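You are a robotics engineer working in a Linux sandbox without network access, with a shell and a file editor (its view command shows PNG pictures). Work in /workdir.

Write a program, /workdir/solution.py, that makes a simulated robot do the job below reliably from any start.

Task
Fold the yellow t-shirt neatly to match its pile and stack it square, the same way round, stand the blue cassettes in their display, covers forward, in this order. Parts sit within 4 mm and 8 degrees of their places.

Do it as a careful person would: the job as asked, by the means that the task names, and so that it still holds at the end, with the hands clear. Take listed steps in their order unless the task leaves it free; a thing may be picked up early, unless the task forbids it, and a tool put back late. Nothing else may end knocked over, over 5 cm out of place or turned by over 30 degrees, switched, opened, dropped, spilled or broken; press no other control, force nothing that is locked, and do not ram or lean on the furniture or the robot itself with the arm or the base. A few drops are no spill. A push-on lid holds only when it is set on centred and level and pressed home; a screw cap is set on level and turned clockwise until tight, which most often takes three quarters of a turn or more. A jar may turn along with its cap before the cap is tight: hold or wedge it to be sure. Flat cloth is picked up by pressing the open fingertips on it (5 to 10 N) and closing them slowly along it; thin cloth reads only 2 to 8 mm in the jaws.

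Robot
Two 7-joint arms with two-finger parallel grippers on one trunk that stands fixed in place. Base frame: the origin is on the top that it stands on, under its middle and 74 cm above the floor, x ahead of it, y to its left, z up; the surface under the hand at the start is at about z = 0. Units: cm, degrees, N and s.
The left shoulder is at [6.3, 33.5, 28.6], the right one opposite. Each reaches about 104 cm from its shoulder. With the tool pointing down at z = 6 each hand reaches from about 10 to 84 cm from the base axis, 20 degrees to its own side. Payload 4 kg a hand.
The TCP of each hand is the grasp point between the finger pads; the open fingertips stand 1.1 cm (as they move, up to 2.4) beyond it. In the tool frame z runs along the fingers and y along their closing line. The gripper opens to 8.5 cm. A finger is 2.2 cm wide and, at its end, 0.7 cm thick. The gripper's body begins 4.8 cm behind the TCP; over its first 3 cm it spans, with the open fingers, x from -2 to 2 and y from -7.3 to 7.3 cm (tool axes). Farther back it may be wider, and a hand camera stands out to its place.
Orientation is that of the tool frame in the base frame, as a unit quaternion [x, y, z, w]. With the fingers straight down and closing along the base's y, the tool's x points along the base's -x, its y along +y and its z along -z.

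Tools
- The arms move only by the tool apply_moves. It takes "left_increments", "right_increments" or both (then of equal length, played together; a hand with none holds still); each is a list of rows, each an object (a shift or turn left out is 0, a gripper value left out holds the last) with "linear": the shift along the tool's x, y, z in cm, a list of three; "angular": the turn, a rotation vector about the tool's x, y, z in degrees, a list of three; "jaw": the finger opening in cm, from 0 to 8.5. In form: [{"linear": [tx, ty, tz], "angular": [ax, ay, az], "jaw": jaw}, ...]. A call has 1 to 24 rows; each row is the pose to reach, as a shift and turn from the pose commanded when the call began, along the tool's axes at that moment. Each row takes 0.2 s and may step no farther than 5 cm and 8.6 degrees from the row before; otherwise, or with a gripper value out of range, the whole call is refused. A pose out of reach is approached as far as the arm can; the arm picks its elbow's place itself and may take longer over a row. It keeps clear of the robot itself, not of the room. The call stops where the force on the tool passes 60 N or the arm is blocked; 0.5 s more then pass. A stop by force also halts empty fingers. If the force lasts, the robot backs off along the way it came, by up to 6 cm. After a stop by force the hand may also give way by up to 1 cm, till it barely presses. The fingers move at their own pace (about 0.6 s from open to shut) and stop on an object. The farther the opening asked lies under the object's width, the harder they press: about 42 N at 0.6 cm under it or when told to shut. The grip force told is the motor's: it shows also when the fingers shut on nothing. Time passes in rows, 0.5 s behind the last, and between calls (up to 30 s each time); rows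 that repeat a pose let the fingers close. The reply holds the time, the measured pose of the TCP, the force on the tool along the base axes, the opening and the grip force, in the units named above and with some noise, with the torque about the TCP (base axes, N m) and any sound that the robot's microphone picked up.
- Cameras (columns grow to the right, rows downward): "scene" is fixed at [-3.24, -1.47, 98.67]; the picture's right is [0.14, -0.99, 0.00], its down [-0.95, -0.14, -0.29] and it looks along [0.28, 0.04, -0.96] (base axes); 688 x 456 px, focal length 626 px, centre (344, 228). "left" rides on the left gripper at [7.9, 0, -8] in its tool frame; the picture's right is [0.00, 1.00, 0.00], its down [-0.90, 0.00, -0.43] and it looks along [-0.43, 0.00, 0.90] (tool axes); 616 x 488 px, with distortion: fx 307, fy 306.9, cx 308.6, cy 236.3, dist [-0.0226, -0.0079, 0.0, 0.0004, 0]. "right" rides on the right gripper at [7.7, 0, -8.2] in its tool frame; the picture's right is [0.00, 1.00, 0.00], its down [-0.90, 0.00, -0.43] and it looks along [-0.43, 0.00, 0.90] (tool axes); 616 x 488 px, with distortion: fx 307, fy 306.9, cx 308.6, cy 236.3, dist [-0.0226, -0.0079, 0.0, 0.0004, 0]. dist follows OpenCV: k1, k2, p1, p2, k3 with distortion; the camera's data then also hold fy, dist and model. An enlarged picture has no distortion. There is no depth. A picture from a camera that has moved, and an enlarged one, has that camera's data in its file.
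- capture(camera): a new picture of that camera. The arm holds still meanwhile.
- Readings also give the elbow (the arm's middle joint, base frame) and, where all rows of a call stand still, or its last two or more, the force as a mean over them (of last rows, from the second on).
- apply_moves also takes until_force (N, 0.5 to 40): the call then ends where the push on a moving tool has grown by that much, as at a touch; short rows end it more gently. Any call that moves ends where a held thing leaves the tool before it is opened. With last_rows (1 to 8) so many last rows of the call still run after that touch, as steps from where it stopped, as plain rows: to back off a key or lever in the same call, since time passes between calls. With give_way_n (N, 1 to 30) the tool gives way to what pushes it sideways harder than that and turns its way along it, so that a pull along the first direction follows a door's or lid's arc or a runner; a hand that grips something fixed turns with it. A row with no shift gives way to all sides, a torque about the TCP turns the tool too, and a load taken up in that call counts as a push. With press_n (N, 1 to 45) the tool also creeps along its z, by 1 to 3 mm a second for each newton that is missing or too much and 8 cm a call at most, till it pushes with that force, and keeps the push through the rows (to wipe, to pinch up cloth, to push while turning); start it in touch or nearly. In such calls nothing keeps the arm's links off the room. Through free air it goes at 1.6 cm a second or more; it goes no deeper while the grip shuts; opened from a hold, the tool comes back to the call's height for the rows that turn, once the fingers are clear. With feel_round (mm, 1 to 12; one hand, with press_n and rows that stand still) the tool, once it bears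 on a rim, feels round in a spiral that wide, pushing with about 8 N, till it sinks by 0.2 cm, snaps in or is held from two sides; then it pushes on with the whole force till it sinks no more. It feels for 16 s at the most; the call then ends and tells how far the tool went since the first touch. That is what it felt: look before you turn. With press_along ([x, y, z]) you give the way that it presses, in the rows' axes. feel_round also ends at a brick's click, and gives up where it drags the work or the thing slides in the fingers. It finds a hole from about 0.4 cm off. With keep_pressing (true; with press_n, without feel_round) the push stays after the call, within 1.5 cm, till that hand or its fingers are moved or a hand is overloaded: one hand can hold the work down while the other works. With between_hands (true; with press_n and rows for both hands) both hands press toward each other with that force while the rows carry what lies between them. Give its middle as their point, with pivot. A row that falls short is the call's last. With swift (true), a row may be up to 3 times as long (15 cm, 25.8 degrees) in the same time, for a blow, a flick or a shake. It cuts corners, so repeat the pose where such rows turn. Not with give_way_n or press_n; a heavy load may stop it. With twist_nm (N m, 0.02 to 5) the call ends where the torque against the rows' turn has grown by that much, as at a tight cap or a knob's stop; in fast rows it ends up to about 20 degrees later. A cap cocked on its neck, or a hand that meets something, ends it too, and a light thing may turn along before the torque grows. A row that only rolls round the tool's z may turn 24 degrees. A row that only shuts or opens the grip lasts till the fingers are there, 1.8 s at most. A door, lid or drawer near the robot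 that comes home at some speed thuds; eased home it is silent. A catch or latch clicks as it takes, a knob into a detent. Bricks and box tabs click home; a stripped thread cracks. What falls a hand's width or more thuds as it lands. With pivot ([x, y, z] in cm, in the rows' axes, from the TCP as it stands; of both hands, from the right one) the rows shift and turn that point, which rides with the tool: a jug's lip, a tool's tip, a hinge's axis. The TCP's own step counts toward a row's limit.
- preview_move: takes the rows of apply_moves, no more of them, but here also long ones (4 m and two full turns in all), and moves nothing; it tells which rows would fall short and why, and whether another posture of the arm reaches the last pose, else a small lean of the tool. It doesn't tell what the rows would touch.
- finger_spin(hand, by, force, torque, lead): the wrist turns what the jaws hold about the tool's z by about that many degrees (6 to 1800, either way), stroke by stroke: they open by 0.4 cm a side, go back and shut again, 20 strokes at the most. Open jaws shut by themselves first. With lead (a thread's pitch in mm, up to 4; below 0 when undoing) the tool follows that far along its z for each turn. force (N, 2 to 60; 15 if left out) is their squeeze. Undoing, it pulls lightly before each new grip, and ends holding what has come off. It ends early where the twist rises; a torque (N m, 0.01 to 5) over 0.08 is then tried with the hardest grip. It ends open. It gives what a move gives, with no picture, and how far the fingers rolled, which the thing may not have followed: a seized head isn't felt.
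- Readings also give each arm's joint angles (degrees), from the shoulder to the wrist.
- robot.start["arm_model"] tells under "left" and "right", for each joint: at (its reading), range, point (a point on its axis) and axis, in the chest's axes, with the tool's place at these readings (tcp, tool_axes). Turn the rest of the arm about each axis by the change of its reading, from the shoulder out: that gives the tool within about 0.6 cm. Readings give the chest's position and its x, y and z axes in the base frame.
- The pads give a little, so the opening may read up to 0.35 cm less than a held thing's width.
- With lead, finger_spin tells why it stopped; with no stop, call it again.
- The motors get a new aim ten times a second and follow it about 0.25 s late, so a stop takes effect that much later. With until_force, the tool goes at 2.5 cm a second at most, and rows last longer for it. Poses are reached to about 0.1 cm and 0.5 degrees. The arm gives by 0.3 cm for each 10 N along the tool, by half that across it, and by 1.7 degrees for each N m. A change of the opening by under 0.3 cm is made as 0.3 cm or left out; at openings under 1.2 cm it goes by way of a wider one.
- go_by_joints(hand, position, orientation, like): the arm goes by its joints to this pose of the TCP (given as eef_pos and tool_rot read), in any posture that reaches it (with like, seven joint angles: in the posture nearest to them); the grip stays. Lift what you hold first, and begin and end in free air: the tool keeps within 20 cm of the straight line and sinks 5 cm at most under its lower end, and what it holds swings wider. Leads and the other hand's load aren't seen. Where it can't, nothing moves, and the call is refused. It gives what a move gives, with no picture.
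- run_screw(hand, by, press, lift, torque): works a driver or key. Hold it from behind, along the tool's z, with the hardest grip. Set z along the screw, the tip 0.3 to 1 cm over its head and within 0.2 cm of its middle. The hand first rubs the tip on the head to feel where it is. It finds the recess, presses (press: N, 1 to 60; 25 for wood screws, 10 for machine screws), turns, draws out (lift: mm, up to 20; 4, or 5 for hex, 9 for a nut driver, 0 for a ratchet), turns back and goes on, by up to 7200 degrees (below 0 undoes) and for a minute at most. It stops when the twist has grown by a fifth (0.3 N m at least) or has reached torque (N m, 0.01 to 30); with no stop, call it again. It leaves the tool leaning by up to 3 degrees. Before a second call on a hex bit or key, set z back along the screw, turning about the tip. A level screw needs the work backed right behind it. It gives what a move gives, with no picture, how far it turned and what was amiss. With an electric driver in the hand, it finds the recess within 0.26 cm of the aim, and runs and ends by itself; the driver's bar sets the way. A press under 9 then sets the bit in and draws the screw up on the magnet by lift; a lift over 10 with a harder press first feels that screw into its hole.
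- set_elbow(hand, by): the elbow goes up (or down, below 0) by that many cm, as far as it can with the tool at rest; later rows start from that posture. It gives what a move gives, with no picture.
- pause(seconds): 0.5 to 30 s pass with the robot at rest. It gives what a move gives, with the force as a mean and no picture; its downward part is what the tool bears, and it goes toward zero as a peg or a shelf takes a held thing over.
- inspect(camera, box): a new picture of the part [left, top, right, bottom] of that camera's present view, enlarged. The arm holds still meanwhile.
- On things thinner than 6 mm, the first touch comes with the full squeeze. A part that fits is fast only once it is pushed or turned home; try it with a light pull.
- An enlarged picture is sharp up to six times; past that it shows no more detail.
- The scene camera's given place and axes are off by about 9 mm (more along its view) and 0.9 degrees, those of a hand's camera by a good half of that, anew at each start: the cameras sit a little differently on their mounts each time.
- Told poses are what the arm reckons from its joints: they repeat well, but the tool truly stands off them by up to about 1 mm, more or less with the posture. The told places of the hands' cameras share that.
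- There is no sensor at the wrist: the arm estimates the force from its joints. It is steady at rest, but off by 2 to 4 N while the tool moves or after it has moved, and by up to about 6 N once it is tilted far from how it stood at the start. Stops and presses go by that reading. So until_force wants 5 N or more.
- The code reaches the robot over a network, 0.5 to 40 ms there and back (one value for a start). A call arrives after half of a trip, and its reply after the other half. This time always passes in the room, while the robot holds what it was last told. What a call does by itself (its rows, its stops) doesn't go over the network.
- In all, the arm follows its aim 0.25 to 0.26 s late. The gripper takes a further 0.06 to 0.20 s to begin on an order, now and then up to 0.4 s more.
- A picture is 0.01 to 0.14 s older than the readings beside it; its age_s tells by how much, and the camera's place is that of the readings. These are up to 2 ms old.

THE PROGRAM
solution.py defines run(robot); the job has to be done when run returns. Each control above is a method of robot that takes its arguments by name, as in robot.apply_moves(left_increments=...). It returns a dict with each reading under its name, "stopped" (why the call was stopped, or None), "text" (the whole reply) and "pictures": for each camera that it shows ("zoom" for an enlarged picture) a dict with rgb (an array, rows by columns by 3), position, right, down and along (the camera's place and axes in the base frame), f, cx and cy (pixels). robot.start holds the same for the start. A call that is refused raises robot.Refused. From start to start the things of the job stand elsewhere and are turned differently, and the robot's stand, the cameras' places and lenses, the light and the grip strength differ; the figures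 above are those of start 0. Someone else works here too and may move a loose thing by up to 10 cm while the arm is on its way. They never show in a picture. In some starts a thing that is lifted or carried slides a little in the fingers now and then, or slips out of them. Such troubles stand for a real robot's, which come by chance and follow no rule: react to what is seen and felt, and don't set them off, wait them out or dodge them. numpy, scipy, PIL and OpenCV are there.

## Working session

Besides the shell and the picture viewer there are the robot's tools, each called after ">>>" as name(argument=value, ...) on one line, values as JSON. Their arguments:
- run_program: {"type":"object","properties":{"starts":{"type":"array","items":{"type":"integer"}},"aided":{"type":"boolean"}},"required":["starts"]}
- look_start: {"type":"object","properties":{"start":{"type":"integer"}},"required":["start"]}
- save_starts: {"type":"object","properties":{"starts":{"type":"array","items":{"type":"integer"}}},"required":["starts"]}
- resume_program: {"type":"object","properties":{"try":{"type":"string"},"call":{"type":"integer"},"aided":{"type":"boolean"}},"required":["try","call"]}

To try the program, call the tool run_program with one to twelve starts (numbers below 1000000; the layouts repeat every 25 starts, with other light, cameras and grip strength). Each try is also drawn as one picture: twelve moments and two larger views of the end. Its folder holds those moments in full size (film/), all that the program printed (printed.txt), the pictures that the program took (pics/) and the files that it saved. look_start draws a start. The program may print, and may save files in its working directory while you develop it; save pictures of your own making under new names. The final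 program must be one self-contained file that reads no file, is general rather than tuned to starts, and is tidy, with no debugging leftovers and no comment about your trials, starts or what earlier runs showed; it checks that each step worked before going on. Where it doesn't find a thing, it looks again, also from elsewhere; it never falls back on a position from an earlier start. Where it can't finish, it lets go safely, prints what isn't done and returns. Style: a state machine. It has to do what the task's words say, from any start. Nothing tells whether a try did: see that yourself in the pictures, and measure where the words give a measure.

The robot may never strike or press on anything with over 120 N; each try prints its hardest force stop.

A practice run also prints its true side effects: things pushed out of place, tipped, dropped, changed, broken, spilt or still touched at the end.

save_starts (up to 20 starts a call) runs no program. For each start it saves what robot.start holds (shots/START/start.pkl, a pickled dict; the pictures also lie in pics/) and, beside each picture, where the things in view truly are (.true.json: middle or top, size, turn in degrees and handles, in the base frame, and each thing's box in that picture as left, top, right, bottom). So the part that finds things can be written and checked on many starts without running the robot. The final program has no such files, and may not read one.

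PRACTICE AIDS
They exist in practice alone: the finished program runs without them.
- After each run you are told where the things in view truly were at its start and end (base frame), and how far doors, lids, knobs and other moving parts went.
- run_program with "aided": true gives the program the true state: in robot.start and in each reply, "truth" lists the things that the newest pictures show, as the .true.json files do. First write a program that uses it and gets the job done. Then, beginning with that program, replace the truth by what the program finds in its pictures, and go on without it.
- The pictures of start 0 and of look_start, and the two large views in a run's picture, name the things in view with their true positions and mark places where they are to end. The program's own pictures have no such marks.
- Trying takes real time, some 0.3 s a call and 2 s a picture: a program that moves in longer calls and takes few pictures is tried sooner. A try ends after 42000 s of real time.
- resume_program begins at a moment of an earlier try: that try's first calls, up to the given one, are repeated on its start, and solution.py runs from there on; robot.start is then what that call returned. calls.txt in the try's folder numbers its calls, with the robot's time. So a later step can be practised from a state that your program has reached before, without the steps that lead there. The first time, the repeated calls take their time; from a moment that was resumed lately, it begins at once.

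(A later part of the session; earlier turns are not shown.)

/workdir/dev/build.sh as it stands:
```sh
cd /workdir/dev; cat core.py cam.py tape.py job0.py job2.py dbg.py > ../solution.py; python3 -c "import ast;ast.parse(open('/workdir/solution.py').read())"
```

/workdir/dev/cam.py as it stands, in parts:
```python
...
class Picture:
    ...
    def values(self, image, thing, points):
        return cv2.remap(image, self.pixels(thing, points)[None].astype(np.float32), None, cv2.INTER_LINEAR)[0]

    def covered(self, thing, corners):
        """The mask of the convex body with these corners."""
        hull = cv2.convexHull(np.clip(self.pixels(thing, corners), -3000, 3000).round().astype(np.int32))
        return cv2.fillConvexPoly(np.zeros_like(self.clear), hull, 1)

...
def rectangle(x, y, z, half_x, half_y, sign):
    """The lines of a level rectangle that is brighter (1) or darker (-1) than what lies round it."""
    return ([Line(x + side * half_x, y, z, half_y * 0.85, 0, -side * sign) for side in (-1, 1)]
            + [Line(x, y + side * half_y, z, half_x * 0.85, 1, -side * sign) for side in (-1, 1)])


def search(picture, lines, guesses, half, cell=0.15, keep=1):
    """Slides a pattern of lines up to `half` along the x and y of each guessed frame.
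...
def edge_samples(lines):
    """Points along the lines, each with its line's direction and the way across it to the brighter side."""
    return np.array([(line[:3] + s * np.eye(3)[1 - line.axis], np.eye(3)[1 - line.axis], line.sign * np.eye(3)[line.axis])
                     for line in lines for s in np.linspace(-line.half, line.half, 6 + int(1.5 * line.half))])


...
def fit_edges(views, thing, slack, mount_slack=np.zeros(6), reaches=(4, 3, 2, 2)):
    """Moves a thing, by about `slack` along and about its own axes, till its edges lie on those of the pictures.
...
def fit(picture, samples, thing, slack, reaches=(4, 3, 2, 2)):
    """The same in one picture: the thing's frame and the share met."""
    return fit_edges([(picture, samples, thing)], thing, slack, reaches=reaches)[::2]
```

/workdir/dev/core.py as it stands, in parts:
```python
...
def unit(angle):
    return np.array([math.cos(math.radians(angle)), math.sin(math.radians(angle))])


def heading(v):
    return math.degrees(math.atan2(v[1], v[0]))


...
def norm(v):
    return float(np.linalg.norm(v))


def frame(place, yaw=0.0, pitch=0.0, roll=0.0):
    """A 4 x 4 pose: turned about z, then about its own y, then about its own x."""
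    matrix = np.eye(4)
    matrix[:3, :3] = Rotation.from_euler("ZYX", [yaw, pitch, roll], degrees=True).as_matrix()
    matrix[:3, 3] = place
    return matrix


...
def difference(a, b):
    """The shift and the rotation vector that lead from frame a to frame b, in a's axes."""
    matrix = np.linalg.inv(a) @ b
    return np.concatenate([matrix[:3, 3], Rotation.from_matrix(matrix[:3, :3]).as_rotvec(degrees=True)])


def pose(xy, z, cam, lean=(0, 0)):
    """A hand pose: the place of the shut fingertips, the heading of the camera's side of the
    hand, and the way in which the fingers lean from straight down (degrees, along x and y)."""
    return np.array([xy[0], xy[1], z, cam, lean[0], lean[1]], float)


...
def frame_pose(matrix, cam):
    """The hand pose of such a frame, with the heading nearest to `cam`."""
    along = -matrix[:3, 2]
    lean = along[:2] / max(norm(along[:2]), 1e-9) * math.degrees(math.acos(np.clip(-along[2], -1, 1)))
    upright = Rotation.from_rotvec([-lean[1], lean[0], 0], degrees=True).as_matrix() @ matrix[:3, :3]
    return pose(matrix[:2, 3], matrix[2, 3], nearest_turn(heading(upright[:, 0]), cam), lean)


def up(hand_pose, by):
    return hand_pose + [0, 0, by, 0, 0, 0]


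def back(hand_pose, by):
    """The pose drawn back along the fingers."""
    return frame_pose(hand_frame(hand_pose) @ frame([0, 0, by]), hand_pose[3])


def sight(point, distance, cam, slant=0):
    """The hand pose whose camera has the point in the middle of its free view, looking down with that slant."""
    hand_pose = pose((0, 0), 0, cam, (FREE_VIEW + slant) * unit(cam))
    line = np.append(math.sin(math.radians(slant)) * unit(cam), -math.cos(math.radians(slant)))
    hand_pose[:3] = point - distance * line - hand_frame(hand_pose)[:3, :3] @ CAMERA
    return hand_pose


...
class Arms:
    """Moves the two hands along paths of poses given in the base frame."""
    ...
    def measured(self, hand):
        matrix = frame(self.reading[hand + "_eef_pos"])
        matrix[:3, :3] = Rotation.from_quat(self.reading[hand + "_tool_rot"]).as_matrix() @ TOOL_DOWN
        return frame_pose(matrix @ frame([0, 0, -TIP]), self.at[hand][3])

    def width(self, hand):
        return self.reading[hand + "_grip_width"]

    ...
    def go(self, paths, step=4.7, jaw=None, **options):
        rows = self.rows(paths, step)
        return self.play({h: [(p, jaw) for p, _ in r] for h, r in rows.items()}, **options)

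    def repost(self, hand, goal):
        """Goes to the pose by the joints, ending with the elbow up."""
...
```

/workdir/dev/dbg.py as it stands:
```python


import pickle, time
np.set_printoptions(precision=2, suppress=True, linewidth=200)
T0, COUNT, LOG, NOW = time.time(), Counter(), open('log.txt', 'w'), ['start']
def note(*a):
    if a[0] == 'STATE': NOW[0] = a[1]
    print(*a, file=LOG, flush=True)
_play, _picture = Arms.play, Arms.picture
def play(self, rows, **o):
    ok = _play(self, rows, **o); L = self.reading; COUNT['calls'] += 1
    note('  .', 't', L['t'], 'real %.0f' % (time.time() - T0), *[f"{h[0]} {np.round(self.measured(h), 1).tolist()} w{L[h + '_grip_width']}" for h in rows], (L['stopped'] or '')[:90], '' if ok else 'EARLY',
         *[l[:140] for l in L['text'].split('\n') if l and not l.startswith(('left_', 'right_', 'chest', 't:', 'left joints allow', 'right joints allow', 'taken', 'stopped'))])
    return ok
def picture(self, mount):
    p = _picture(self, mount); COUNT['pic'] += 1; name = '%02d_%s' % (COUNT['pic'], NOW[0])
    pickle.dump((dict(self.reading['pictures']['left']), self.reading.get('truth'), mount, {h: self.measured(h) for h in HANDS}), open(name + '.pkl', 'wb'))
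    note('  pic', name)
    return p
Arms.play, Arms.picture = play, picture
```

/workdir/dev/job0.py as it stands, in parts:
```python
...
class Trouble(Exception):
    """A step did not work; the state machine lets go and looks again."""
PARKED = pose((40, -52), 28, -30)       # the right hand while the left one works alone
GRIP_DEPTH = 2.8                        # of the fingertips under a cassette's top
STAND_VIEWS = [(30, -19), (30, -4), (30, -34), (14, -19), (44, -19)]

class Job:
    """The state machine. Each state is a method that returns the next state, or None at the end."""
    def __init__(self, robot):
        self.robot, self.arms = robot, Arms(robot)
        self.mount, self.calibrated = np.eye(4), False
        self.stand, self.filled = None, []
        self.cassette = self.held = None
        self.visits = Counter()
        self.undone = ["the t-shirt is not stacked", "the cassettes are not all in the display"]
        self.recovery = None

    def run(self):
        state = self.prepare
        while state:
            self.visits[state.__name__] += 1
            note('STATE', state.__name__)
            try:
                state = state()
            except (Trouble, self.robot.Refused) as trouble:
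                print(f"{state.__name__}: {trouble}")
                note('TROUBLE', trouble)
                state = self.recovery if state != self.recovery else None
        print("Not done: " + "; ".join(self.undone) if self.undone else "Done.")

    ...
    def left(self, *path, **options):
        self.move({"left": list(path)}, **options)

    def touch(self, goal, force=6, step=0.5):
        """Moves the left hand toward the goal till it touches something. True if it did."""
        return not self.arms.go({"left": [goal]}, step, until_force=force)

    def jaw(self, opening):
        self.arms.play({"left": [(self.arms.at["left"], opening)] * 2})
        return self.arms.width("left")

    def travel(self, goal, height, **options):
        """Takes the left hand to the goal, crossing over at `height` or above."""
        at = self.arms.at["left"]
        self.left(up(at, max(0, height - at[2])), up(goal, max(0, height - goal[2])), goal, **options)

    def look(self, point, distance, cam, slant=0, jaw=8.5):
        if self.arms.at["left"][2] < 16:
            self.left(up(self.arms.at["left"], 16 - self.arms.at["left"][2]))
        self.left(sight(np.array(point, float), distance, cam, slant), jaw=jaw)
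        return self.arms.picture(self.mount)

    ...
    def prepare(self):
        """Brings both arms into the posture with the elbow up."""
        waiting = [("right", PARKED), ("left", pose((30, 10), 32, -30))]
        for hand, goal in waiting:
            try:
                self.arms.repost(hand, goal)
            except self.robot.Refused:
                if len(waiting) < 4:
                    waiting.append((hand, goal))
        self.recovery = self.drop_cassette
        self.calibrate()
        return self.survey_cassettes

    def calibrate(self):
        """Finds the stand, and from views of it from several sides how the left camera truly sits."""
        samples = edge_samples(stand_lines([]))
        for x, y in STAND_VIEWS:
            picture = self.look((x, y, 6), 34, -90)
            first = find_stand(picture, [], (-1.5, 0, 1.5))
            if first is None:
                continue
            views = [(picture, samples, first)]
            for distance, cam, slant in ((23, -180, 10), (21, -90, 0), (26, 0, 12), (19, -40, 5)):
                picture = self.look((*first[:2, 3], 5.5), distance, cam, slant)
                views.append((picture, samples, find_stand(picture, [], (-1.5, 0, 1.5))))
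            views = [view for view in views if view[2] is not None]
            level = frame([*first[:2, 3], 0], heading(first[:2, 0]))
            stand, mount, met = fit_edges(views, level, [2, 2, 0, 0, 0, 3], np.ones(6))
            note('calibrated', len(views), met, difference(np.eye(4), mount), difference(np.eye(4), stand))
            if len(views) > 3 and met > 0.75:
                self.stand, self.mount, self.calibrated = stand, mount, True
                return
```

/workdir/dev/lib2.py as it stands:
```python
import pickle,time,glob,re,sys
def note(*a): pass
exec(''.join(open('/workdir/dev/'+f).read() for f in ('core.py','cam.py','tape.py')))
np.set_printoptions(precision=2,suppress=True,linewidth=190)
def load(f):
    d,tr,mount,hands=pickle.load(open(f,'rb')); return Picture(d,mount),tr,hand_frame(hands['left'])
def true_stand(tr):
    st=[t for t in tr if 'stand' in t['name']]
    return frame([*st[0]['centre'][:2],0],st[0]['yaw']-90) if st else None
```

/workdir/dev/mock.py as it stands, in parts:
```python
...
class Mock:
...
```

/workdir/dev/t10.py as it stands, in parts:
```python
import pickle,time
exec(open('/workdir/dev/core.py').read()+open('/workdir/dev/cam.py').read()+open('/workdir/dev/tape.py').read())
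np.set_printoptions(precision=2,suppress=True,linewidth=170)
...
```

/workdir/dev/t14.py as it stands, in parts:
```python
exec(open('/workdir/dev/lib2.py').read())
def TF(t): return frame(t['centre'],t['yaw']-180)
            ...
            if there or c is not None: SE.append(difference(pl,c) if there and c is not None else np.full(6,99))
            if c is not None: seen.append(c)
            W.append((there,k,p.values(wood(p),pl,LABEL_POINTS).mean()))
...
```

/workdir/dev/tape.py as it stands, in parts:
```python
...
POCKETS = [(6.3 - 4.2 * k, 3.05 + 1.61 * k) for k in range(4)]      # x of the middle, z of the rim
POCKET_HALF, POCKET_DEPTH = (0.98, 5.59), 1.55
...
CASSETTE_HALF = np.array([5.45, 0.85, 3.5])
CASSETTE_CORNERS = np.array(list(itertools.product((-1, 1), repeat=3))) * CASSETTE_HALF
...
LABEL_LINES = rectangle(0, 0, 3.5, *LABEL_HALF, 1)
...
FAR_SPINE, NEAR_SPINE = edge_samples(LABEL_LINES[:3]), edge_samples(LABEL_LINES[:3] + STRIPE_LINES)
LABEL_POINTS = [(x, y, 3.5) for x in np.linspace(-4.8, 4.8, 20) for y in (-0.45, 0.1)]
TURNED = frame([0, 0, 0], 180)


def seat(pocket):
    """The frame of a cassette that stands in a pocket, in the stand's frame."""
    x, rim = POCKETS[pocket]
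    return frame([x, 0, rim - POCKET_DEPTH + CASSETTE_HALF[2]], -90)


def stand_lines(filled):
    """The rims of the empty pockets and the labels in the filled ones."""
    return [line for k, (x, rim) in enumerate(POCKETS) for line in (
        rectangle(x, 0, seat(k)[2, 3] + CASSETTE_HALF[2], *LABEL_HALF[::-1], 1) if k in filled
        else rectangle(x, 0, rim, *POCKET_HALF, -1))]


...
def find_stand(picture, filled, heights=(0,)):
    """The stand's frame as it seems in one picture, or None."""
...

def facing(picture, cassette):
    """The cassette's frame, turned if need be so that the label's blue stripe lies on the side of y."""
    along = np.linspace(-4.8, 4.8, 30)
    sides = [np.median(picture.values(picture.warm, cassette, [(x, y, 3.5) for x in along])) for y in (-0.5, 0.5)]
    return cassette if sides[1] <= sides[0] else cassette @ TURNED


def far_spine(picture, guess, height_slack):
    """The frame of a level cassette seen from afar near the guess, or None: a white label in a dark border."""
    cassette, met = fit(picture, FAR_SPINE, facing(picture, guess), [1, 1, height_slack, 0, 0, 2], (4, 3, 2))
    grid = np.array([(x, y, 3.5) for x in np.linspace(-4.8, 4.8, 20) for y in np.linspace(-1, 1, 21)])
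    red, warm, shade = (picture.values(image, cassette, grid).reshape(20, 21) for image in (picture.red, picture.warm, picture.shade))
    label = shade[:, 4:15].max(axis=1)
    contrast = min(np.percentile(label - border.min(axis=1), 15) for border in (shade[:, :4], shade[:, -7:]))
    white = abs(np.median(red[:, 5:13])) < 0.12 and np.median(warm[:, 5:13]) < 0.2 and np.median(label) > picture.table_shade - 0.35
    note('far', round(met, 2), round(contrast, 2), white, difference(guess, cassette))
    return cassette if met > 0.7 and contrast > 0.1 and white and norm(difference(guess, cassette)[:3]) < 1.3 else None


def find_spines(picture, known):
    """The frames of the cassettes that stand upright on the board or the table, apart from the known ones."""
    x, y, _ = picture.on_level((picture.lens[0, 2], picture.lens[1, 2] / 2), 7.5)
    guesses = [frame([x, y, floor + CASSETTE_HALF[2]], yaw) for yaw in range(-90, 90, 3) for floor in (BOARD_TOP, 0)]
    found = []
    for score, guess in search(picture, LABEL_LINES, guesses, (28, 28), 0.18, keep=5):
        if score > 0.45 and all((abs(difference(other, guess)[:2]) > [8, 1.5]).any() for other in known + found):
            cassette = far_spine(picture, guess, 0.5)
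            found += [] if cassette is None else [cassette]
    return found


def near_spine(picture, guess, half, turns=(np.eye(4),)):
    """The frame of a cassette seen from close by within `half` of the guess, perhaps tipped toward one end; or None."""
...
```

```bash
cd /workdir/dev; python3 - <<'E'
s=open('tape.py').read()
a=s.index("def far_spine("); b=s.index("def find_spines")
s=s[:a]+'''def far_spine(picture, guess, height_slack):
    """The frame of a level cassette seen from afar near the guess, or None: a white label in a dark border."""
    cassette, met = fit(picture, FAR_SPINE, facing(picture, guess), [1, 1, height_slack, 0, 0, 2], (4, 3, 2))
    margin, border = ([picture.values(picture.shade, cassette, along_spine(y)) for y in ys]
                      for ys in ((-0.6, -0.5, -0.4), (-0.9, -0.8)))
    margin, border = np.max(margin, axis=0), np.min(border, axis=0)
    white = (np.percentile(margin, 15) > picture.table_shade and np.percentile(margin - border, 15) > 0.08
             and -0.19 < np.median(picture.values(picture.red, cassette, along_spine(-0.4))) < 0.08)
    note('far', round(met, 2), white, difference(guess, cassette))
    return cassette if met > 0.86 and white and norm(difference(guess, cassette)[:3]) < 1.5 else None


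'''+s[b:]
s=s.replace("if score > 0.45 and all","if score > 0.6 and all")
s=s.replace("\nLABEL_POINTS = [(x, y, 3.5) for x in np.linspace(-4.8, 4.8, 20) for y in (-0.45, 0.1)]","")
a=s.index("def facing("); b=s.index("def far_spine")
s=s[:a]+'''def along_spine(y):
    return [(x, y, CASSETTE_HALF[2]) for x in np.linspace(-4.8, 4.8, 20)]


def facing(picture, cassette):
    """The cassette's frame, turned if need be so that the label's blue stripe lies on the side of y."""
    sides = [np.median(picture.values(picture.warm, cassette, along_spine(y))) for y in (-0.5, 0.5)]
    return cassette if sides[1] <= sides[0] else cassette @ TURNED


'''+s[b:]
open('tape.py','w').write(s)
E
sed -i 's/LABEL_POINTS/along_spine(0)/' t14.py; python3 t14.py | cut -c1-130
cat > job2.py <<'E'

    # ---- the cassettes

    def see_stand(self, picture):
        """Follows the stand in this picture, with the cassettes in it. False if it is not where it was."""
        clear = picture.clear
        for k in self.filled:
            place = self.stand @ seat(k)
            faces = picture.covered(place, CASSETTE_CORNERS) > picture.covered(place, CASSETTE_CORNERS[1::2] * [1.1, 1.5, 1])
            picture.clear = picture.clear & ~faces
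        empty = [line for line in stand_lines(self.filled) if line in stand_lines([])]
        stand, met = fit(picture, edge_samples(empty or stand_lines(self.filled)), self.stand,
                         [0.5, 0.5, 0.02, 0, 0, 1], (5, 3, 2, 2))
        picture.clear = clear
        note('stand', round(met, 2), difference(self.stand, stand))
        if met > 0.7:
            self.stand = levelled(stand)
        return met > 0.7

    def locate_stand(self):
        """Looks for the stand, first where it was. Returns the picture that shows it."""
        for x, y in [self.stand[:2, 3] + 3 * self.stand[:2, 0]] + STAND_VIEWS:
            picture = self.look((x, y, 8), 32, -90)
            if self.see_stand(picture):
                return picture
            for filled in [self.filled] + [list(range(count)) for count in range(5)]:
                stand = find_stand(picture, filled)
                if stand is not None:
                    self.stand = levelled(stand)
                    return picture
        raise Trouble("the display is not to be seen")

    def survey_cassettes(self):
        """Sees which pockets are filled and where the other cassettes are, and picks the next one."""
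        picture = self.locate_stand()
        places = [self.stand @ seat(k) for k in range(len(POCKETS))]
        spines = [far_spine(picture, search(picture, LABEL_LINES, [place], (0.5, 0.7), 0.1)[0][1], 1) for place in places]
        self.filled = [k for k, spine in enumerate(spines) if spine is not None]
        loose = [spines[k] for k in self.filled if abs(difference(places[k], spines[k])[2]) > 0.45]
        if len(self.filled) == len(POCKETS) and not loose:
            self.undone.pop()
            return self.finish
        for view in [None] + STAND_VIEWS:
            if not loose:
                picture = picture if view is None else self.look((*view, 8), 32, -90)
                loose = [cassette for cassette in find_spines(picture, [places[k] for k in self.filled])
                         if (abs(difference(self.stand, cassette)[:2]) > [8.4, 6.4]).any()]
        note('survey', self.filled, [difference(np.eye(4), c)[[0, 1, 2, 5]] for c in loose])
        if not loose:
            return self.seek_fallen
        self.cassette = max(loose, key=lambda c: c[1, 3] + 20 * min(
            [4] + [norm(c[:3, 3] - other[:3, 3]) for other in loose if other is not c]))
        return self.take_cassette

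    def top(self):
        """The height of the highest thing in the stand."""
        return max([POCKETS[-1][1]] + [seat(k)[2, 3] + CASSETTE_HALF[2] for k in self.filled])

    def take_cassette(self):
        """Grips the cassette by its faces from above, once a close look shows it still there."""
        for _ in range(4):
            self.travel(back(spine_grip(self.cassette), GRIP_DEPTH + 3.5), self.top() + 3, jaw=3.4)
            cassette = near_spine(self.arms.picture(self.mount), self.cassette, (1.5, 1.2, 1.0), (np.eye(4), TURNED))
            if cassette is None:
                raise Trouble("the cassette is no longer there")
            moved, self.cassette = abs(difference(self.cassette, cassette)), cassette
            if (moved < [0.7, 0.5, 1.5, 5, 5, 3]).all():
                break
        else:
            raise Trouble("the cassette's place is unclear")
        self.filled = [k for k in self.filled if norm(difference(self.stand @ seat(k), cassette)[:2]) > 1.5]
        self.left(back(spine_grip(cassette), GRIP_DEPTH + 1))
        if self.touch(spine_grip(cassette), 8):
            raise Trouble("the fingers met something beside the cassette")
        if abs(self.jaw(1.2) - 2 * CASSETTE_HALF[1]) > 0.3:
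            raise Trouble("the fingers did not shut on the cassette")
        self.held = in_jaws(np.linalg.inv(self.hand()) @ cassette)
        return self.insert_cassette

    def see_held(self):
        """Measures how the cassette sits in the fingers. Returns the picture, with the cassette masked."""
        picture, hand = self.arms.picture(self.mount), self.hand()
        cassette = near_spine(picture, hand @ in_jaws(self.held) @ frame([0, 0, -0.5]), (1.8, 0.4, 1.25))
        if cassette is None or self.arms.width("left") < 1.4:
            raise Trouble("the cassette is not rightly in the fingers")
        self.held = np.linalg.inv(hand) @ cassette
        note('held', difference(np.eye(4), self.held))
        picture.clear = picture.clear & (1 - picture.covered(cassette, CASSETTE_CORNERS * [1.03, 1.15, 1]))
        return picture

    def carrying(self, cassette):
        """The hand pose that brings the held cassette to this frame."""
        return frame_pose(cassette @ np.linalg.inv(self.held), LEFT_AZIMUTH)

    def insert_cassette(self):
        """Carries the cassette to the first empty pocket, sights both there, and lowers it till it stands."""
        pocket = min(set(range(len(POCKETS))) - set(self.filled))
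        for aim in POCKET_AIMS:
            clearance = self.top() + 1.2 + CASSETTE_HALF[2] - seat(pocket)[2, 3]
            beside = self.carrying(self.stand @ frame([-4.2, 0, clearance]) @ seat(pocket))
            self.travel(beside, beside[2])
            if not self.see_stand(self.see_held()):
                raise Trouble("the display has moved")
            place = self.stand @ seat(pocket)
            self.travel(up(self.carrying(place @ frame([*aim, 0])), POCKET_DEPTH + 1.2), beside[2])
            self.see_held()
            goal = self.carrying(place @ frame([*aim, 0]))
            self.left(up(goal, POCKET_DEPTH + 0.6))
            note('aim', aim, 'off', self.arms.measured("left") - goal)
            self.touch(up(goal, -0.7), step=0.4)
            self.see_held()
            off = difference(place, self.hand() @ self.held)
            note('down', off)
            if abs(off[2]) < 0.35 and abs(off[4]) < 3:
                self.filled.append(pocket)
                self.release()
                return self.survey_cassettes
        raise Trouble("the cassette does not go into its pocket")

    def release(self):
        self.held = None
        self.jaw(min(8.5, max(2.8, self.arms.width("left") + 1.1)))
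        self.left(back(self.arms.at["left"], 5))

    def put_down(self):
        """After a trouble: stands a cassette that is still held on the free table, and draws the hand up."""
        if self.held is not None and self.arms.width("left") > 1.4:
            spot = self.carrying(frame([*FREE_SPOT, CASSETTE_HALF[2]]))
            self.travel(up(spot, 2.5), self.top() + 7)
            self.touch(up(spot, -2))
        self.release()
        return self.survey_cassettes

    def seek_fallen(self):
        for cam, slant in ((-90, 0), (-180, 25), (0, 20), (-90, 30)):
            self.look((38, -19, 2), 28, cam, slant)
        return self.finish

    def finish(self):
        """Takes the hands clear."""
        self.travel(pose((34, 10), 30, -30), 20, jaw=8.5)


def run(robot):
    Job(robot).run()
E
cat >> tape.py <<'E'


def levelled(thing):
    return frame([*thing[:2, 3], 0], heading(thing[:2, 0]))


def spine_grip(cassette):
    """The hand pose that holds a cassette by its faces from the spine's side."""
    grips = [frame_pose(cassette @ turn @ frame([0, 0, CASSETTE_HALF[2] - GRIP_DEPTH]), LEFT_AZIMUTH)
             for turn in (np.eye(4), TURNED)]
    return grips[0] if abs(grips[0][3] - LEFT_AZIMUTH) < 150 else grips[1]


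def in_jaws(held):
    """A cassette's frame in the hand's, as the flat jaws force it: midway between them and parallel to them."""
    along = held[:3, 0] * [1, 0, 1] / norm(held[[0, 2], 0])
    across = np.array([0, np.sign(held[1, 1]), 0])
    squared = frame(held[:3, 3] * [1, 0, 1])
    squared[:3, :3] = np.column_stack([along, across, np.cross(along, across)])
    return squared
E
python3 - <<'E'
s=open('/workdir/dev/tape.py').read()
s=s.replace("TURNED = frame([0, 0, 0], 180)\n","TURNED = frame([0, 0, 0], 180)\nGRIP_DEPTH = 2.8                # of the fingertips under a cassette's spine\nLEFT_AZIMUTH = -55              # the way in which the left arm reaches to the display\n")
open('/workdir/dev/tape.py','w').write(s)
s=open('/workdir/dev/job0.py').read()
s=s.replace("GRIP_DEPTH = 2.8                        # of the fingertips under a cassette's top\n","FREE_SPOT = (37, 0)                     # bare table beside the display\nPOCKET_AIMS = [(-0.13, 0), (-0.2, -0.08), (-0.2, 0.08), (0, 0), (-0.3, 0), (0.1, 0)]     # along and across a pocket\n")
s=s.replace("self.recovery = self.drop_cassette","self.recovery = self.put_down")
s=s.replace('''        self.left(sight(np.array(point, float), distance, cam, slant), jaw=jaw)
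''','''        self.arms.go({"left": [sight(np.array(point, float), distance, cam, slant)]}, jaw=jaw)
''')
s=s.replace('''        if self.arms.at["left"][2] < 16:
            self.left(up(self.arms.at["left"], 16 - self.arms.at["left"][2]))
''','''        if self.arms.at["left"][2] < 14:
            self.left(up(self.arms.at["left"], 16 - self.arms.at["left"][2]))
''')
s=s.replace('''            for distance, cam, slant in ((23, -180, 10), (21, -90, 0), (26, 0, 12), (19, -40, 5)):
                picture = self.look((*first[:2, 3], 5.5), distance, cam, slant)
''','''            for aside, distance, cam, slant in CALIBRATION_VIEWS:
                picture = self.look((*first[:2, 3] + aside * unit(cam + 90), 5.5), distance, cam, slant)
''')
s=s.replace("level = frame([*first[:2, 3], 0], heading(first[:2, 0]))\n            stand, mount, met = fit_edges(views, level,","stand, mount, met = fit_edges(views, levelled(first),")
s=s.replace("STAND_VIEWS =","CALIBRATION_VIEWS = [(0, 23, -180, 15), (-6, 24, -200, 0), (-7, 24, -90, 0), (0, 22, -90, 25), (9, 23, -90, 0), (4, 21, -30, 0)]\nSTAND_VIEWS =")
s=s.replace('''            self.visits[state.__name__] += 1
''','''            self.visits[state.__name__] += 1
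            if self.visits[state.__name__] > 9: state = self.finish
''')
open('/workdir/dev/job0.py','w').write(s)
E
sh build.sh; cat > t17.py <<'E'
exec(open('/workdir/dev/lib2.py').read()+open('/workdir/dev/job0.py').read())
from mock import Mock
for c in ((20.3,-18.5),(22.4,-23.2),(24.7,-18.5)):
    m=Mock(0,False); a=Arms(m); a.repost('right',PARKED); a.repost('left',pose((30,10),32,-30)); a.go({'left':[sight(np.array([30,-19,6.]),34,-90)]})
    for aside,d,cam,sl in CALIBRATION_VIEWS:
        a.go({'left':[sight(np.array([*np.array(c)+aside*unit(cam+90),5.5]),d,cam,sl)]}); print(a.at['left'],'%.1f %s'%m.clear(),end='|')
    print('\n',m.bad)
E
python3 t17.py
```

```text
12 12 miss 0 extra 0 flip 0 [0.33 0.24 0.49 0.   0.   0.67] seated 8 [0.2  0.24 0.1  0.   0.   0.92] wood there 0.0 empty [np.floa
13 22 miss 0 extra 0 flip 0 [0.38 0.18 0.59 0.   0.   0.84] seated 6 [0.18 0.22 0.06 0.   0.   1.  ] wood there 0.0 empty [np.floa
14 17 miss 0 extra 0 flip 0 [0.47 0.24 0.71 0.   0.   0.84] seated 6 [99. 99. 99. 99. 99. 99.] wood there 0.0 empty [np.float64(0.
15 22 miss 0 extra 0 flip 0 [0.17 0.33 0.62 0.   0.   1.83] seated 6 [99. 99. 99. 99. 99. 99.] wood there 0.0 empty [np.float64(0.
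17 22 miss 0 extra 0 flip 1 [0.27 0.44 0.68 0.   0.   0.85] seated 2 [0.22 0.05 0.13 0.   0.   1.1 ] wood there 0.0 empty [np.floa
19 22 miss 0 extra 0 flip 0 [0.32 0.38 0.6  0.   0.   0.93] seated 6 [99. 99. 99. 99. 99. 99.] wood there 0.0 empty [np.float64(0.
20 22 miss 0 extra 0 flip 0 [0.22 0.19 0.56 0.   0.   0.83] seated 6 [0.19 0.12 0.2  0.   0.   0.87] wood there 0.0 empty [np.floa
23 22 miss 0 extra 0 flip 0 [0.19 0.26 0.5  0.   0.   0.26] seated 6 [0.29 0.12 0.23 0.   0.   0.77] wood there 0.0 empty [np.floa
[  29.46  -18.5    15.06 -180.    -23.     -0.  ] 17.7 L.cam-R.upper|[  28.34  -15.04   18.1  -200.     -7.52    2.74] 17.3 L.vision-R.upper|[ 13.3  -12.12  18.1  -90.     0.    -8.  ] 9.1 L.cam-R.base|[ 20.3   -8.24  12.41 -90.     0.   -33.  ] 10.2 L.body-post|[ 29.3  -12.12  17.1  -90.     0.    -8.  ] 19.5 L.cam-R.upper|[ 16.78 -11.85  15.1  -30.     6.93  -4.  ] 9.8 L.fore-pole|
 []
[  31.56  -23.2    15.06 -180.    -23.     -0.  ] 17.2 L.cam-R.upper|[  30.44  -19.74   18.1  -200.     -7.52    2.74] 15.7 L.vision-R.upper|[ 15.4  -16.82  18.1  -90.     0.    -8.  ] 6.0 L.cam-R.upper|[ 22.4  -12.94  12.41 -90.     0.   -33.  ] 13.3 L.body-post|[ 31.4  -16.82  17.1  -90.     0.    -8.  ] 18.3 L.vision-R.upper|[ 18.88 -16.55  15.1  -30.     6.93  -4.  ] 8.5 L.body-R.base|
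 []
[  33.86  -18.5    15.06 -180.    -23.     -0.  ] 20.8 L.body-table|[  32.74  -15.04   18.1  -200.     -7.52    2.74] 20.4 L.vision-R.upper|[ 17.7  -12.12  18.1  -90.     0.    -8.  ] 11.2 L.cam-R.upper|[ 24.7   -8.24  12.41 -90.     0.   -33.  ] 13.7 L.body-post|[ 33.7  -12.12  17.1  -90.     0.    -8.  ] 22.6 R.wrist-upper|[ 21.18 -11.85  15.1  -30.     6.93  -4.  ] 11.8 L.fore-pole|
 []
```

```bash
cd /workdir/dev; sed -i 's/            if c is not None: seen.append(c)/            if there!=(c is not None): print("  ",f[-24:],k,there,None if c is None else difference(pl,c),[(t["centre"],t["tilt"]) for t in cs if norm(pl[:3,3]-t["centre"])<3])\n            if c is not None: seen.append(c)/' t14.py; python3 t14.py | grep pkl
python3 - <<'E'
s=open('/workdir/dev/job2.py').read()
s=s.replace('''            if not self.see_stand(self.see_held()):
                raise Trouble("the display has moved")
''','''            picture = self.see_held()
            if not self.see_stand(picture) or not pocket_empty(picture, self.stand, pocket):
                raise Trouble("the empty pocket is not where it was")
''')
open('/workdir/dev/job2.py','w').write(s)
s=open('/workdir/dev/tape.py').read()
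s=s.replace('''def along_spine(''','''def pocket_empty(picture, stand, pocket):
    x, rim = POCKETS[pocket]
    met = fit(picture, edge_samples(rectangle(x, 0, rim, *POCKET_HALF, -1)), stand, [0.05, 0.05, 0, 0, 0, 0], (2,))[1]
    note('empty', met)
    return met > 0.5


def along_spine(''')
open('/workdir/dev/tape.py','w').write(s)
E
sh build.sh
```

```text
   /72_survey_cassettes.pkl 0 False [-0.21 -0.1   0.32  0.    0.   -1.31] [([30.6, -19.3, 5.8], 9)]
   /64_survey_cassettes.pkl 0 False [-0.09 -0.02  0.22  0.    0.   -1.26] [([30.7, -21.5, 5.8], 9)]
   /86_survey_cassettes.pkl 0 False [ 0.02  0.05  0.23  0.    0.   -2.47] [([30.7, -21.7, 5.8], 9)]
   126_survey_cassettes.pkl 0 False [ 0.09  0.04  0.24  0.    0.   -2.26] [([30.7, -21.8, 5.8], 9)]
   /21_survey_cassettes.pkl 0 False [-0.29 -0.05  0.11  0.    0.   -1.8 ] [([30.9, -18.8, 5.8], 9)]
```

```bash
cd /workdir/dev; python3 - <<'E'
s=open('job2.py').read()
s=s.replace('''        loose = [spines[k] for k in self.filled if abs(difference(places[k], spines[k])[2]) > 0.45]
''','''        self.seated &= set(self.filled)
        loose = [spines[k] for k in self.filled if k not in self.seated]
''')
s=s.replace('''        self.filled = [k for k in self.filled if norm(difference(self.stand @ seat(k), cassette)[:2]) > 1.5]
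''','''        for k in self.filled:
            if stands_in(self.stand @ seat(k), cassette):
                self.seated.add(k)
                return self.survey_cassettes
        self.filled = [k for k in self.filled if norm(difference(self.stand @ seat(k), cassette)[:2]) > 1.5]
''')
s=s.replace('''            off = difference(place, self.hand() @ self.held)
            note('down', off)
            if abs(off[2]) < 0.35 and abs(off[4]) < 3:
                self.filled.append(pocket)
''','''            note('down', difference(place, self.hand() @ self.held))
            if stands_in(place, self.hand() @ self.held):
                self.filled.append(pocket)
                self.seated.add(pocket)
''')
open('job2.py','w').write(s)
s=open('tape.py').read()
s=s.replace('''def along_spine(''','''def stands_in(place, cassette):
    return (abs(difference(place, cassette)) < [0.6, 0.7, 0.35, 5, 3, 5]).all()


def along_spine(''')
open('tape.py','w').write(s)
s=open('job0.py').read()
s=s.replace("self.stand, self.filled = None, []","self.stand, self.filled, self.seated = frame([22, -20, 0]), [], set()")
open('job0.py','w').write(s)
E
sh build.sh
```

```text
(no output)
```

>>> run_program(starts=[14,15,16,17,19,21,22,24], aided=true)

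```text
start 14: the program ran to its end; ended at 124 s after 87 calls; force stops 0; side effects: none; picture: runs/013_start14/film.png
truly, at the start (base frame, cm): yellow kids t-shirt middle [29.3, 20.9, 3.2], its own corners (two of the hem, then the upper outer ends) [[21.4, 20.5, 0.1], [28.6, 21.4, 0.1], [34.2, 11.1, 0.1], [23.8, 28.6, 0.1]], the middle of its top edge [37.7, 18.7, 0.5], 20% lying open; stepped cassette stand middle [24.6, -19.1, 4.4], turned 88.0 degrees; blue album cassette middle [41.4, -26.2, 4.4], turned 177.0 degrees; blue album cassette middle [41.5, -21.8, 4.4], turned 179.0 degrees; blue album cassette middle [41.6, -17.4, 4.4], turned 178.0 degrees; blue album cassette middle [41.8, -13.0, 4.4], turned 177.0 degrees; white tape board middle [31.8, -19.3, 0.5], turned 88.0 degrees; pink polishing cloth middle [13.8, -53.6, 1.8], its own corners [[14.8, -64.8, 0.1], [13.1, -55.4, 0.1], [4.8, -47.8, 0.1], [23.6, -52.1, 0.1]], 32% lying open
truly, at the end (base frame, cm): yellow kids t-shirt middle [29.3, 20.9, 3.2], its own corners (two of the hem, then the upper outer ends) [[21.4, 20.5, 0.1], [28.6, 21.4, 0.1], [34.2, 11.1, 0.1], [23.8, 28.6, 0.1]], the middle of its top edge [37.7, 18.7, 0.5], 20% lying open; stepped cassette stand middle [24.6, -19.1, 4.4], turned 88.0 degrees; blue album cassette middle [18.3, -19.0, 9.8], turned 88.0 degrees; blue album cassette middle [22.5, -19.0, 8.2], turned 89.0 degrees; blue album cassette middle [26.7, -19.1, 6.6], turned 88.0 degrees; blue album cassette middle [30.9, -19.3, 5.0], turned 89.0 degrees; pink polishing cloth middle [13.8, -53.6, 1.8], its own corners [[14.8, -64.8, 0.1], [13.1, -55.4, 0.1], [4.8, -47.8, 0.1], [23.6, -52.1, 0.1]], 32% lying open; white tape board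 middle [31.8, -19.3, 0.5], turned 88.0 degrees
Not done: the t-shirt is not stacked

start 15: the program ran to its end; ended at 140 s after 101 calls; force stops 0; side effects: none; picture: runs/013_start15/film.png
truly, at the start (base frame, cm): yellow kids t-shirt middle [28.7, 19.1, 3.2], its own corners (two of the hem, then the upper outer ends) [[36.6, 19.5, 0.1], [29.4, 18.6, 0.1], [23.8, 28.9, 0.1], [34.2, 11.4, 0.1]], the middle of its top edge [20.3, 21.3, 0.5], 20% lying open; stepped cassette stand middle [24.4, -21.9, 4.4], turned 98.0 degrees; blue album cassette middle [42.1, -26.2, 4.4], turned -173.0 degrees; blue album cassette middle [41.5, -21.9, 4.4], turned -171.0 degrees; blue album cassette middle [40.9, -17.5, 4.4], turned -172.0 degrees; blue album cassette middle [40.3, -13.2, 4.4], turned -173.0 degrees; white tape board middle [31.5, -21.0, 0.5], turned 98.0 degrees
truly, at the end (base frame, cm): yellow kids t-shirt middle [28.7, 19.1, 3.2], its own corners (two of the hem, then the upper outer ends) [[36.6, 19.5, 0.1], [29.4, 18.6, 0.1], [23.8, 28.9, 0.1], [34.2, 11.4, 0.1]], the middle of its top edge [20.3, 21.3, 0.5], 20% lying open; stepped cassette stand middle [24.4, -21.9, 4.4], turned 98.0 degrees; blue album cassette middle [18.0, -22.7, 9.8], turned 98.0 degrees; blue album cassette middle [22.2, -22.1, 8.2], turned 98.0 degrees; blue album cassette middle [26.5, -21.5, 6.6], turned 97.0 degrees; blue album cassette middle [30.5, -21.1, 5.0], turned 98.0 degrees; pink polishing cloth middle [13.8, -53.6, 1.8], its own corners [[14.8, -64.8, 0.1], [13.1, -55.4, 0.1], [4.9, -47.8, 0.1], [23.6, -52.1, 0.1]], 32% lying open; white tape board middle [31.5, -21.0, 0.5], turned 98.0 degrees
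Not done: the t-shirt is not stacked

start 16: the program ran to its end; ended at 285 s after 215 calls; force stops 0; side effects: none; picture: runs/013_start16/film.png
truly, at the start (base frame, cm): yellow kids t-shirt middle [29.3, 20.9, 3.2], its own corners (two of the hem, then the upper outer ends) [[21.4, 20.5, 0.1], [28.6, 21.4, 0.1], [34.2, 11.1, 0.1], [23.8, 28.6, 0.1]], the middle of its top edge [37.7, 18.7, 0.5], 20% lying open; stepped cassette stand middle [22.4, -23.2, 4.4], turned 99.0 degrees; blue album cassette middle [40.2, -27.1, 4.4], turned -172.0 degrees; blue album cassette middle [39.5, -22.8, 4.4], turned -170.0 degrees; blue album cassette middle [38.8, -18.4, 4.4], turned -171.0 degrees; blue album cassette middle [38.2, -14.1, 4.4], turned -172.0 degrees; white tape board middle [29.5, -22.1, 0.5], turned 99.0 degrees
truly, at the end (base frame, cm): yellow kids t-shirt middle [29.3, 20.9, 3.2], its own corners (two of the hem, then the upper outer ends) [[21.4, 20.5, 0.1], [28.6, 21.4, 0.1], [34.2, 11.1, 0.1], [23.8, 28.6, 0.1]], the middle of its top edge [37.7, 18.7, 0.5], 20% lying open; stepped cassette stand middle [22.4, -23.2, 4.4], turned 99.0 degrees; blue album cassette middle [37.1, -0.2, 3.5], turned 180.0 degrees; blue album cassette middle [20.3, -23.5, 8.2], turned 99.0 degrees; blue album cassette middle [24.4, -22.9, 6.6], turned 99.0 degrees; blue album cassette middle [28.6, -22.2, 5.0], turned 99.0 degrees; pink polishing cloth middle [13.8, -53.6, 1.8], its own corners [[14.8, -64.8, 0.1], [13.1, -55.4, 0.1], [4.8, -47.8, 0.1], [23.6, -52.1, 0.1]], 32% lying open; white tape board middle [29.5, -22.1, 0.5], turned 99.0 degrees
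insert_cassette: a hand fell short of its goal
insert_cassette: a hand fell short of its goal
insert_cassette: a hand fell short of its goal
insert_cassette: a hand fell short of its goal
insert_cassette: a hand fell short of its goal
insert_cassette: a hand fell short of its goal
Not done: the t-shirt is not stacked; the cassettes are not all in the display

start 17: the program ran to its end; ended at 148 s after 106 calls; force stops 0; side effects: none; picture: runs/013_start17/film.png
truly, at the start (base frame, cm): yellow kids t-shirt middle [28.7, 19.1, 3.2], its own corners (two of the hem, then the upper outer ends) [[36.6, 19.5, 0.1], [29.4, 18.6, 0.1], [23.8, 28.9, 0.1], [34.2, 11.4, 0.1]], the middle of its top edge [20.3, 21.3, 0.5], 20% lying open; stepped cassette stand middle [22.4, -20.7, 4.4], turned 91.0 degrees; blue album cassette middle [39.4, -27.1, 4.4], turned 180.0 degrees; blue album cassette middle [39.4, -22.7, 4.4], turned -178.0 degrees; blue album cassette middle [39.3, -18.3, 4.4], turned -179.0 degrees; blue album cassette middle [39.3, -13.9, 4.4], turned 180.0 degrees; white tape board middle [29.6, -20.6, 0.5], turned 91.0 degrees
truly, at the end (base frame, cm): yellow kids t-shirt middle [28.7, 19.1, 3.2], its own corners (two of the hem, then the upper outer ends) [[36.6, 19.5, 0.1], [29.4, 18.6, 0.1], [23.8, 28.9, 0.1], [34.2, 11.4, 0.1]], the middle of its top edge [20.3, 21.3, 0.5], 20% lying open; stepped cassette stand middle [22.3, -20.7, 4.4], turned 91.0 degrees; blue album cassette middle [38.8, -24.0, 1.8], turned -178.0 degrees; blue album cassette middle [20.1, -20.6, 8.2], turned 91.0 degrees; blue album cassette middle [24.4, -20.5, 6.6], turned 91.0 degrees; blue album cassette middle [28.5, -20.5, 5.0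], turned 91.0 degrees; pink polishing cloth middle [13.8, -53.6, 1.8], its own corners [[14.8, -64.8, 0.1], [13.1, -55.4, 0.1], [4.8, -47.8, 0.1], [23.6, -52.1, 0.1]], 32% lying open; white tape board middle [29.6, -20.6, 0.5], turned 91.0 degrees
insert_cassette: stopped in row 5 (left hand): the held thing left the tool; the commanded pose is now the measured one
Not done: the t-shirt is not stacked; the cassettes are not all in the display

start 19: the program ran to its end; ended at 151 s after 129 calls; force stops 0; side effects: none; picture: runs/013_start19/film.png
truly, at the start (base frame, cm): yellow kids t-shirt middle [29.3, 20.9, 3.2], its own corners (two of the hem, then the upper outer ends) [[21.4, 20.5, 0.1], [28.6, 21.4, 0.1], [34.2, 11.1, 0.1], [23.8, 28.6, 0.1]], the middle of its top edge [37.7, 18.7, 0.5], 20% lying open; stepped cassette stand middle [24.6, -18.9, 4.4], turned 92.0 degrees; blue album cassette middle [41.9, -24.8, 4.4], turned -179.0 degrees; blue album cassette middle [41.7, -20.4, 4.4], turned -177.0 degrees; blue album cassette middle [41.5, -16.0, 4.4], turned -178.0 degrees; blue album cassette middle [41.4, -11.6, 4.4], turned -179.0 degrees; white tape board middle [31.8, -18.6, 0.5], turned 92.0 degrees
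truly, at the end (base frame, cm): yellow kids t-shirt middle [29.3, 20.9, 3.2], its own corners (two of the hem, then the upper outer ends) [[21.4, 20.5, 0.1], [28.6, 21.4, 0.1], [34.2, 11.1, 0.1], [23.8, 28.6, 0.1]], the middle of its top edge [37.7, 18.7, 0.5], 20% lying open; stepped cassette stand middle [24.6, -18.9, 4.4], turned 92.0 degrees; blue album cassette middle [18.4, -19.0, 9.8], turned 92.0 degrees; blue album cassette middle [22.5, -19.0, 8.2], turned 92.0 degrees; blue album cassette middle [26.7, -18.7, 6.6], turned 92.0 degrees; blue album cassette middle [30.8, -18.5, 5.0], turned 92.0 degrees; pink polishing cloth middle [13.8, -53.6, 1.8], its own corners [[14.8, -64.8, 0.1], [13.1, -55.4, 0.1], [4.8, -47.8, 0.1], [23.6, -52.1, 0.1]], 32% lying open; white tape board middle [31.8, -18.6, 0.5], turned 92.0 degrees
Not done: the t-shirt is not stacked

start 21: the program ran to its end; ended at 162 s after 126 calls; force stops 0; side effects: none; picture: runs/013_start21/film.png
truly, at the start (base frame, cm): yellow kids t-shirt middle [29.3, 20.9, 3.2], its own corners (two of the hem, then the upper outer ends) [[21.4, 20.5, 0.1], [28.6, 21.4, 0.1], [34.2, 11.1, 0.1], [23.8, 28.6, 0.1]], the middle of its top edge [37.7, 18.7, 0.5], 20% lying open; stepped cassette stand middle [22.4, -22.2, 4.4], turned 97.0 degrees; blue album cassette middle [40.1, -26.8, 4.4], turned -174.0 degrees; blue album cassette middle [39.6, -22.4, 4.4], turned -172.0 degrees; blue album cassette middle [39.1, -18.0, 4.4], turned -173.0 degrees; blue album cassette middle [38.5, -13.7, 4.4], turned -174.0 degrees; white tape board middle [29.6, -21.4, 0.5], turned 97.0 degrees
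truly, at the end (base frame, cm): yellow kids t-shirt middle [29.3, 20.9, 3.2], its own corners (two of the hem, then the upper outer ends) [[21.4, 20.5, 0.1], [28.6, 21.4, 0.1], [34.2, 11.1, 0.1], [23.8, 28.6, 0.1]], the middle of its top edge [37.7, 18.7, 0.5], 20% lying open; stepped cassette stand middle [22.4, -22.2, 4.4], turned 97.0 degrees; blue album cassette middle [16.1, -23.0, 9.8], turned 97.0 degrees; blue album cassette middle [20.3, -22.4, 8.2], turned 97.0 degrees; blue album cassette middle [24.5, -21.9, 6.6], turned 97.0 degrees; blue album cassette middle [28.6, -21.4, 5.0], turned 96.0 degrees; pink polishing cloth middle [13.8, -53.6, 1.8], its own corners [[14.8, -64.8, 0.1], [13.1, -55.4, 0.1], [4.8, -47.8, 0.1], [23.6, -52.1, 0.1]], 32% lying open; white tape board middle [29.6, -21.4, 0.5], turned 97.0 degrees
take_cassette: a hand fell short of its goal
take_cassette: a hand fell short of its goal
take_cassette: a hand fell short of its goal
take_cassette: a hand fell short of its goal
take_cassette: a hand fell short of its goal
Not done: the t-shirt is not stacked; the cassettes are not all in the display

start 22: the program ran to its end; ended at 248 s after 236 calls; force stops 0; side effects: none; picture: runs/013_start22/film.png
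truly, at the start (base frame, cm): yellow kids t-shirt middle [29.3, 20.9, 3.2], its own corners (two of the hem, then the upper outer ends) [[21.4, 20.5, 0.1], [28.6, 21.4, 0.1], [34.2, 11.1, 0.1], [23.8, 28.6, 0.1]], the middle of its top edge [37.7, 18.7, 0.5], 20% lying open; stepped cassette stand middle [22.8, -19.5, 4.4], turned 88.0 degrees; blue album cassette middle [39.5, -26.7, 4.4], turned 177.0 degrees; blue album cassette middle [39.7, -22.3, 4.4], turned 179.0 degrees; blue album cassette middle [39.8, -17.9, 4.4], turned 178.0 degrees; blue album cassette middle [39.9, -13.5, 4.4], turned 177.0 degrees; white tape board middle [30.0, -19.8, 0.5], turned 88.0 degrees; pink polishing cloth middle [13.8, -53.6, 1.8], its own corners [[14.8, -64.8, 0.1], [13.1, -55.4, 0.1], [4.8, -47.8, 0.1], [23.6, -52.1, 0.1]], 32% lying open
truly, at the end (base frame, cm): yellow kids t-shirt middle [29.3, 20.9, 3.2], its own corners (two of the hem, then the upper outer ends) [[21.4, 20.5, 0.1], [28.6, 21.4, 0.1], [34.2, 11.1, 0.1], [23.8, 28.6, 0.1]], the middle of its top edge [37.7, 18.7, 0.5], 20% lying open; stepped cassette stand middle [22.5, -19.5, 4.4], turned 89.0 degrees; blue album cassette middle [16.2, -19.2, 9.8], turned 89.0 degrees; blue album cassette middle [20.4, -19.4, 8.2], turned 89.0 degrees; blue album cassette middle [24.6, -19.4, 6.6], turned 89.0 degrees; blue album cassette middle [28.8, -19.6, 5.0], turned 89.0 degrees; pink polishing cloth middle [13.8, -53.6, 1.8], its own corners [[14.8, -64.8, 0.1], [13.1, -55.4, 0.1], [4.8, -47.8, 0.1], [23.6, -52.1, 0.1]], 32% lying open; white tape board middle [29.9, -19.8, 0.5], turned 88.0 degrees
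insert_cassette: the cassette does not go into its pocket
Not done: the t-shirt is not stacked

start 24: the program ran to its end; ended at 128 s after 107 calls; force stops 0; side effects: tape is still touched; picture: runs/013_start24/film.png
truly, at the start (base frame, cm): yellow kids t-shirt middle [28.7, 19.1, 3.2], its own corners (two of the hem, then the upper outer ends) [[36.6, 19.5, 0.1], [29.4, 18.6, 0.1], [23.8, 28.9, 0.1], [34.2, 11.4, 0.1]], the middle of its top edge [20.3, 21.3, 0.5], 20% lying open; stepped cassette stand middle [20.0, -20.3, 4.4], turned 90.0 degrees; blue album cassette middle [37.0, -27.0, 4.4], turned 179.0 degrees; blue album cassette middle [37.0, -22.6, 4.4], turned -179.0 degrees; blue album cassette middle [37.0, -18.2, 4.4], turned 180.0 degrees; blue album cassette middle [37.1, -13.8, 4.4], turned 179.0 degrees; white tape board middle [27.2, -20.3, 0.5], turned 90.0 degrees; pink polishing cloth middle [13.8, -53.6, 1.8], its own corners [[14.8, -64.8, 0.1], [13.1, -55.4, 0.1], [4.8, -47.8, 0.1], [23.6, -52.1, 0.1]], 32% lying open
truly, at the end (base frame, cm): yellow kids t-shirt middle [28.7, 19.1, 3.2], its own corners (two of the hem, then the upper outer ends) [[36.6, 19.5, 0.1], [29.4, 18.6, 0.1], [23.8, 28.9, 0.1], [34.2, 11.4, 0.1]], the middle of its top edge [20.3, 21.3, 0.5], 20% lying open; stepped cassette stand middle [20.0, -20.3, 4.4], turned 90.0 degrees; blue album cassette middle [37.0, -27.0, 4.4], turned 179.0 degrees; blue album cassette middle [37.4, -0.6, 10.5], turned 180.0 degrees; blue album cassette middle [26.2, -20.2, 5.0], turned 90.0 degrees; blue album cassette middle [37.1, -0.2, 3.5], turned -179.0 degrees; white tape board middle [27.2, -20.3, 0.5], turned 90.0 degrees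; pink polishing cloth middle [13.8, -53.6, 1.8], its own corners [[14.8, -64.8, 0.1], [13.1, -55.4, 0.1], [4.8, -47.8, 0.1], [23.6, -52.1, 0.1]], 32% lying open
insert_cassette: the cassette is not rightly in the fingers
insert_cassette: the cassette does not go into its pocket
put_down: a hand fell short of its goal
Not done: the t-shirt is not stacked; the cassettes are not all in the display
```

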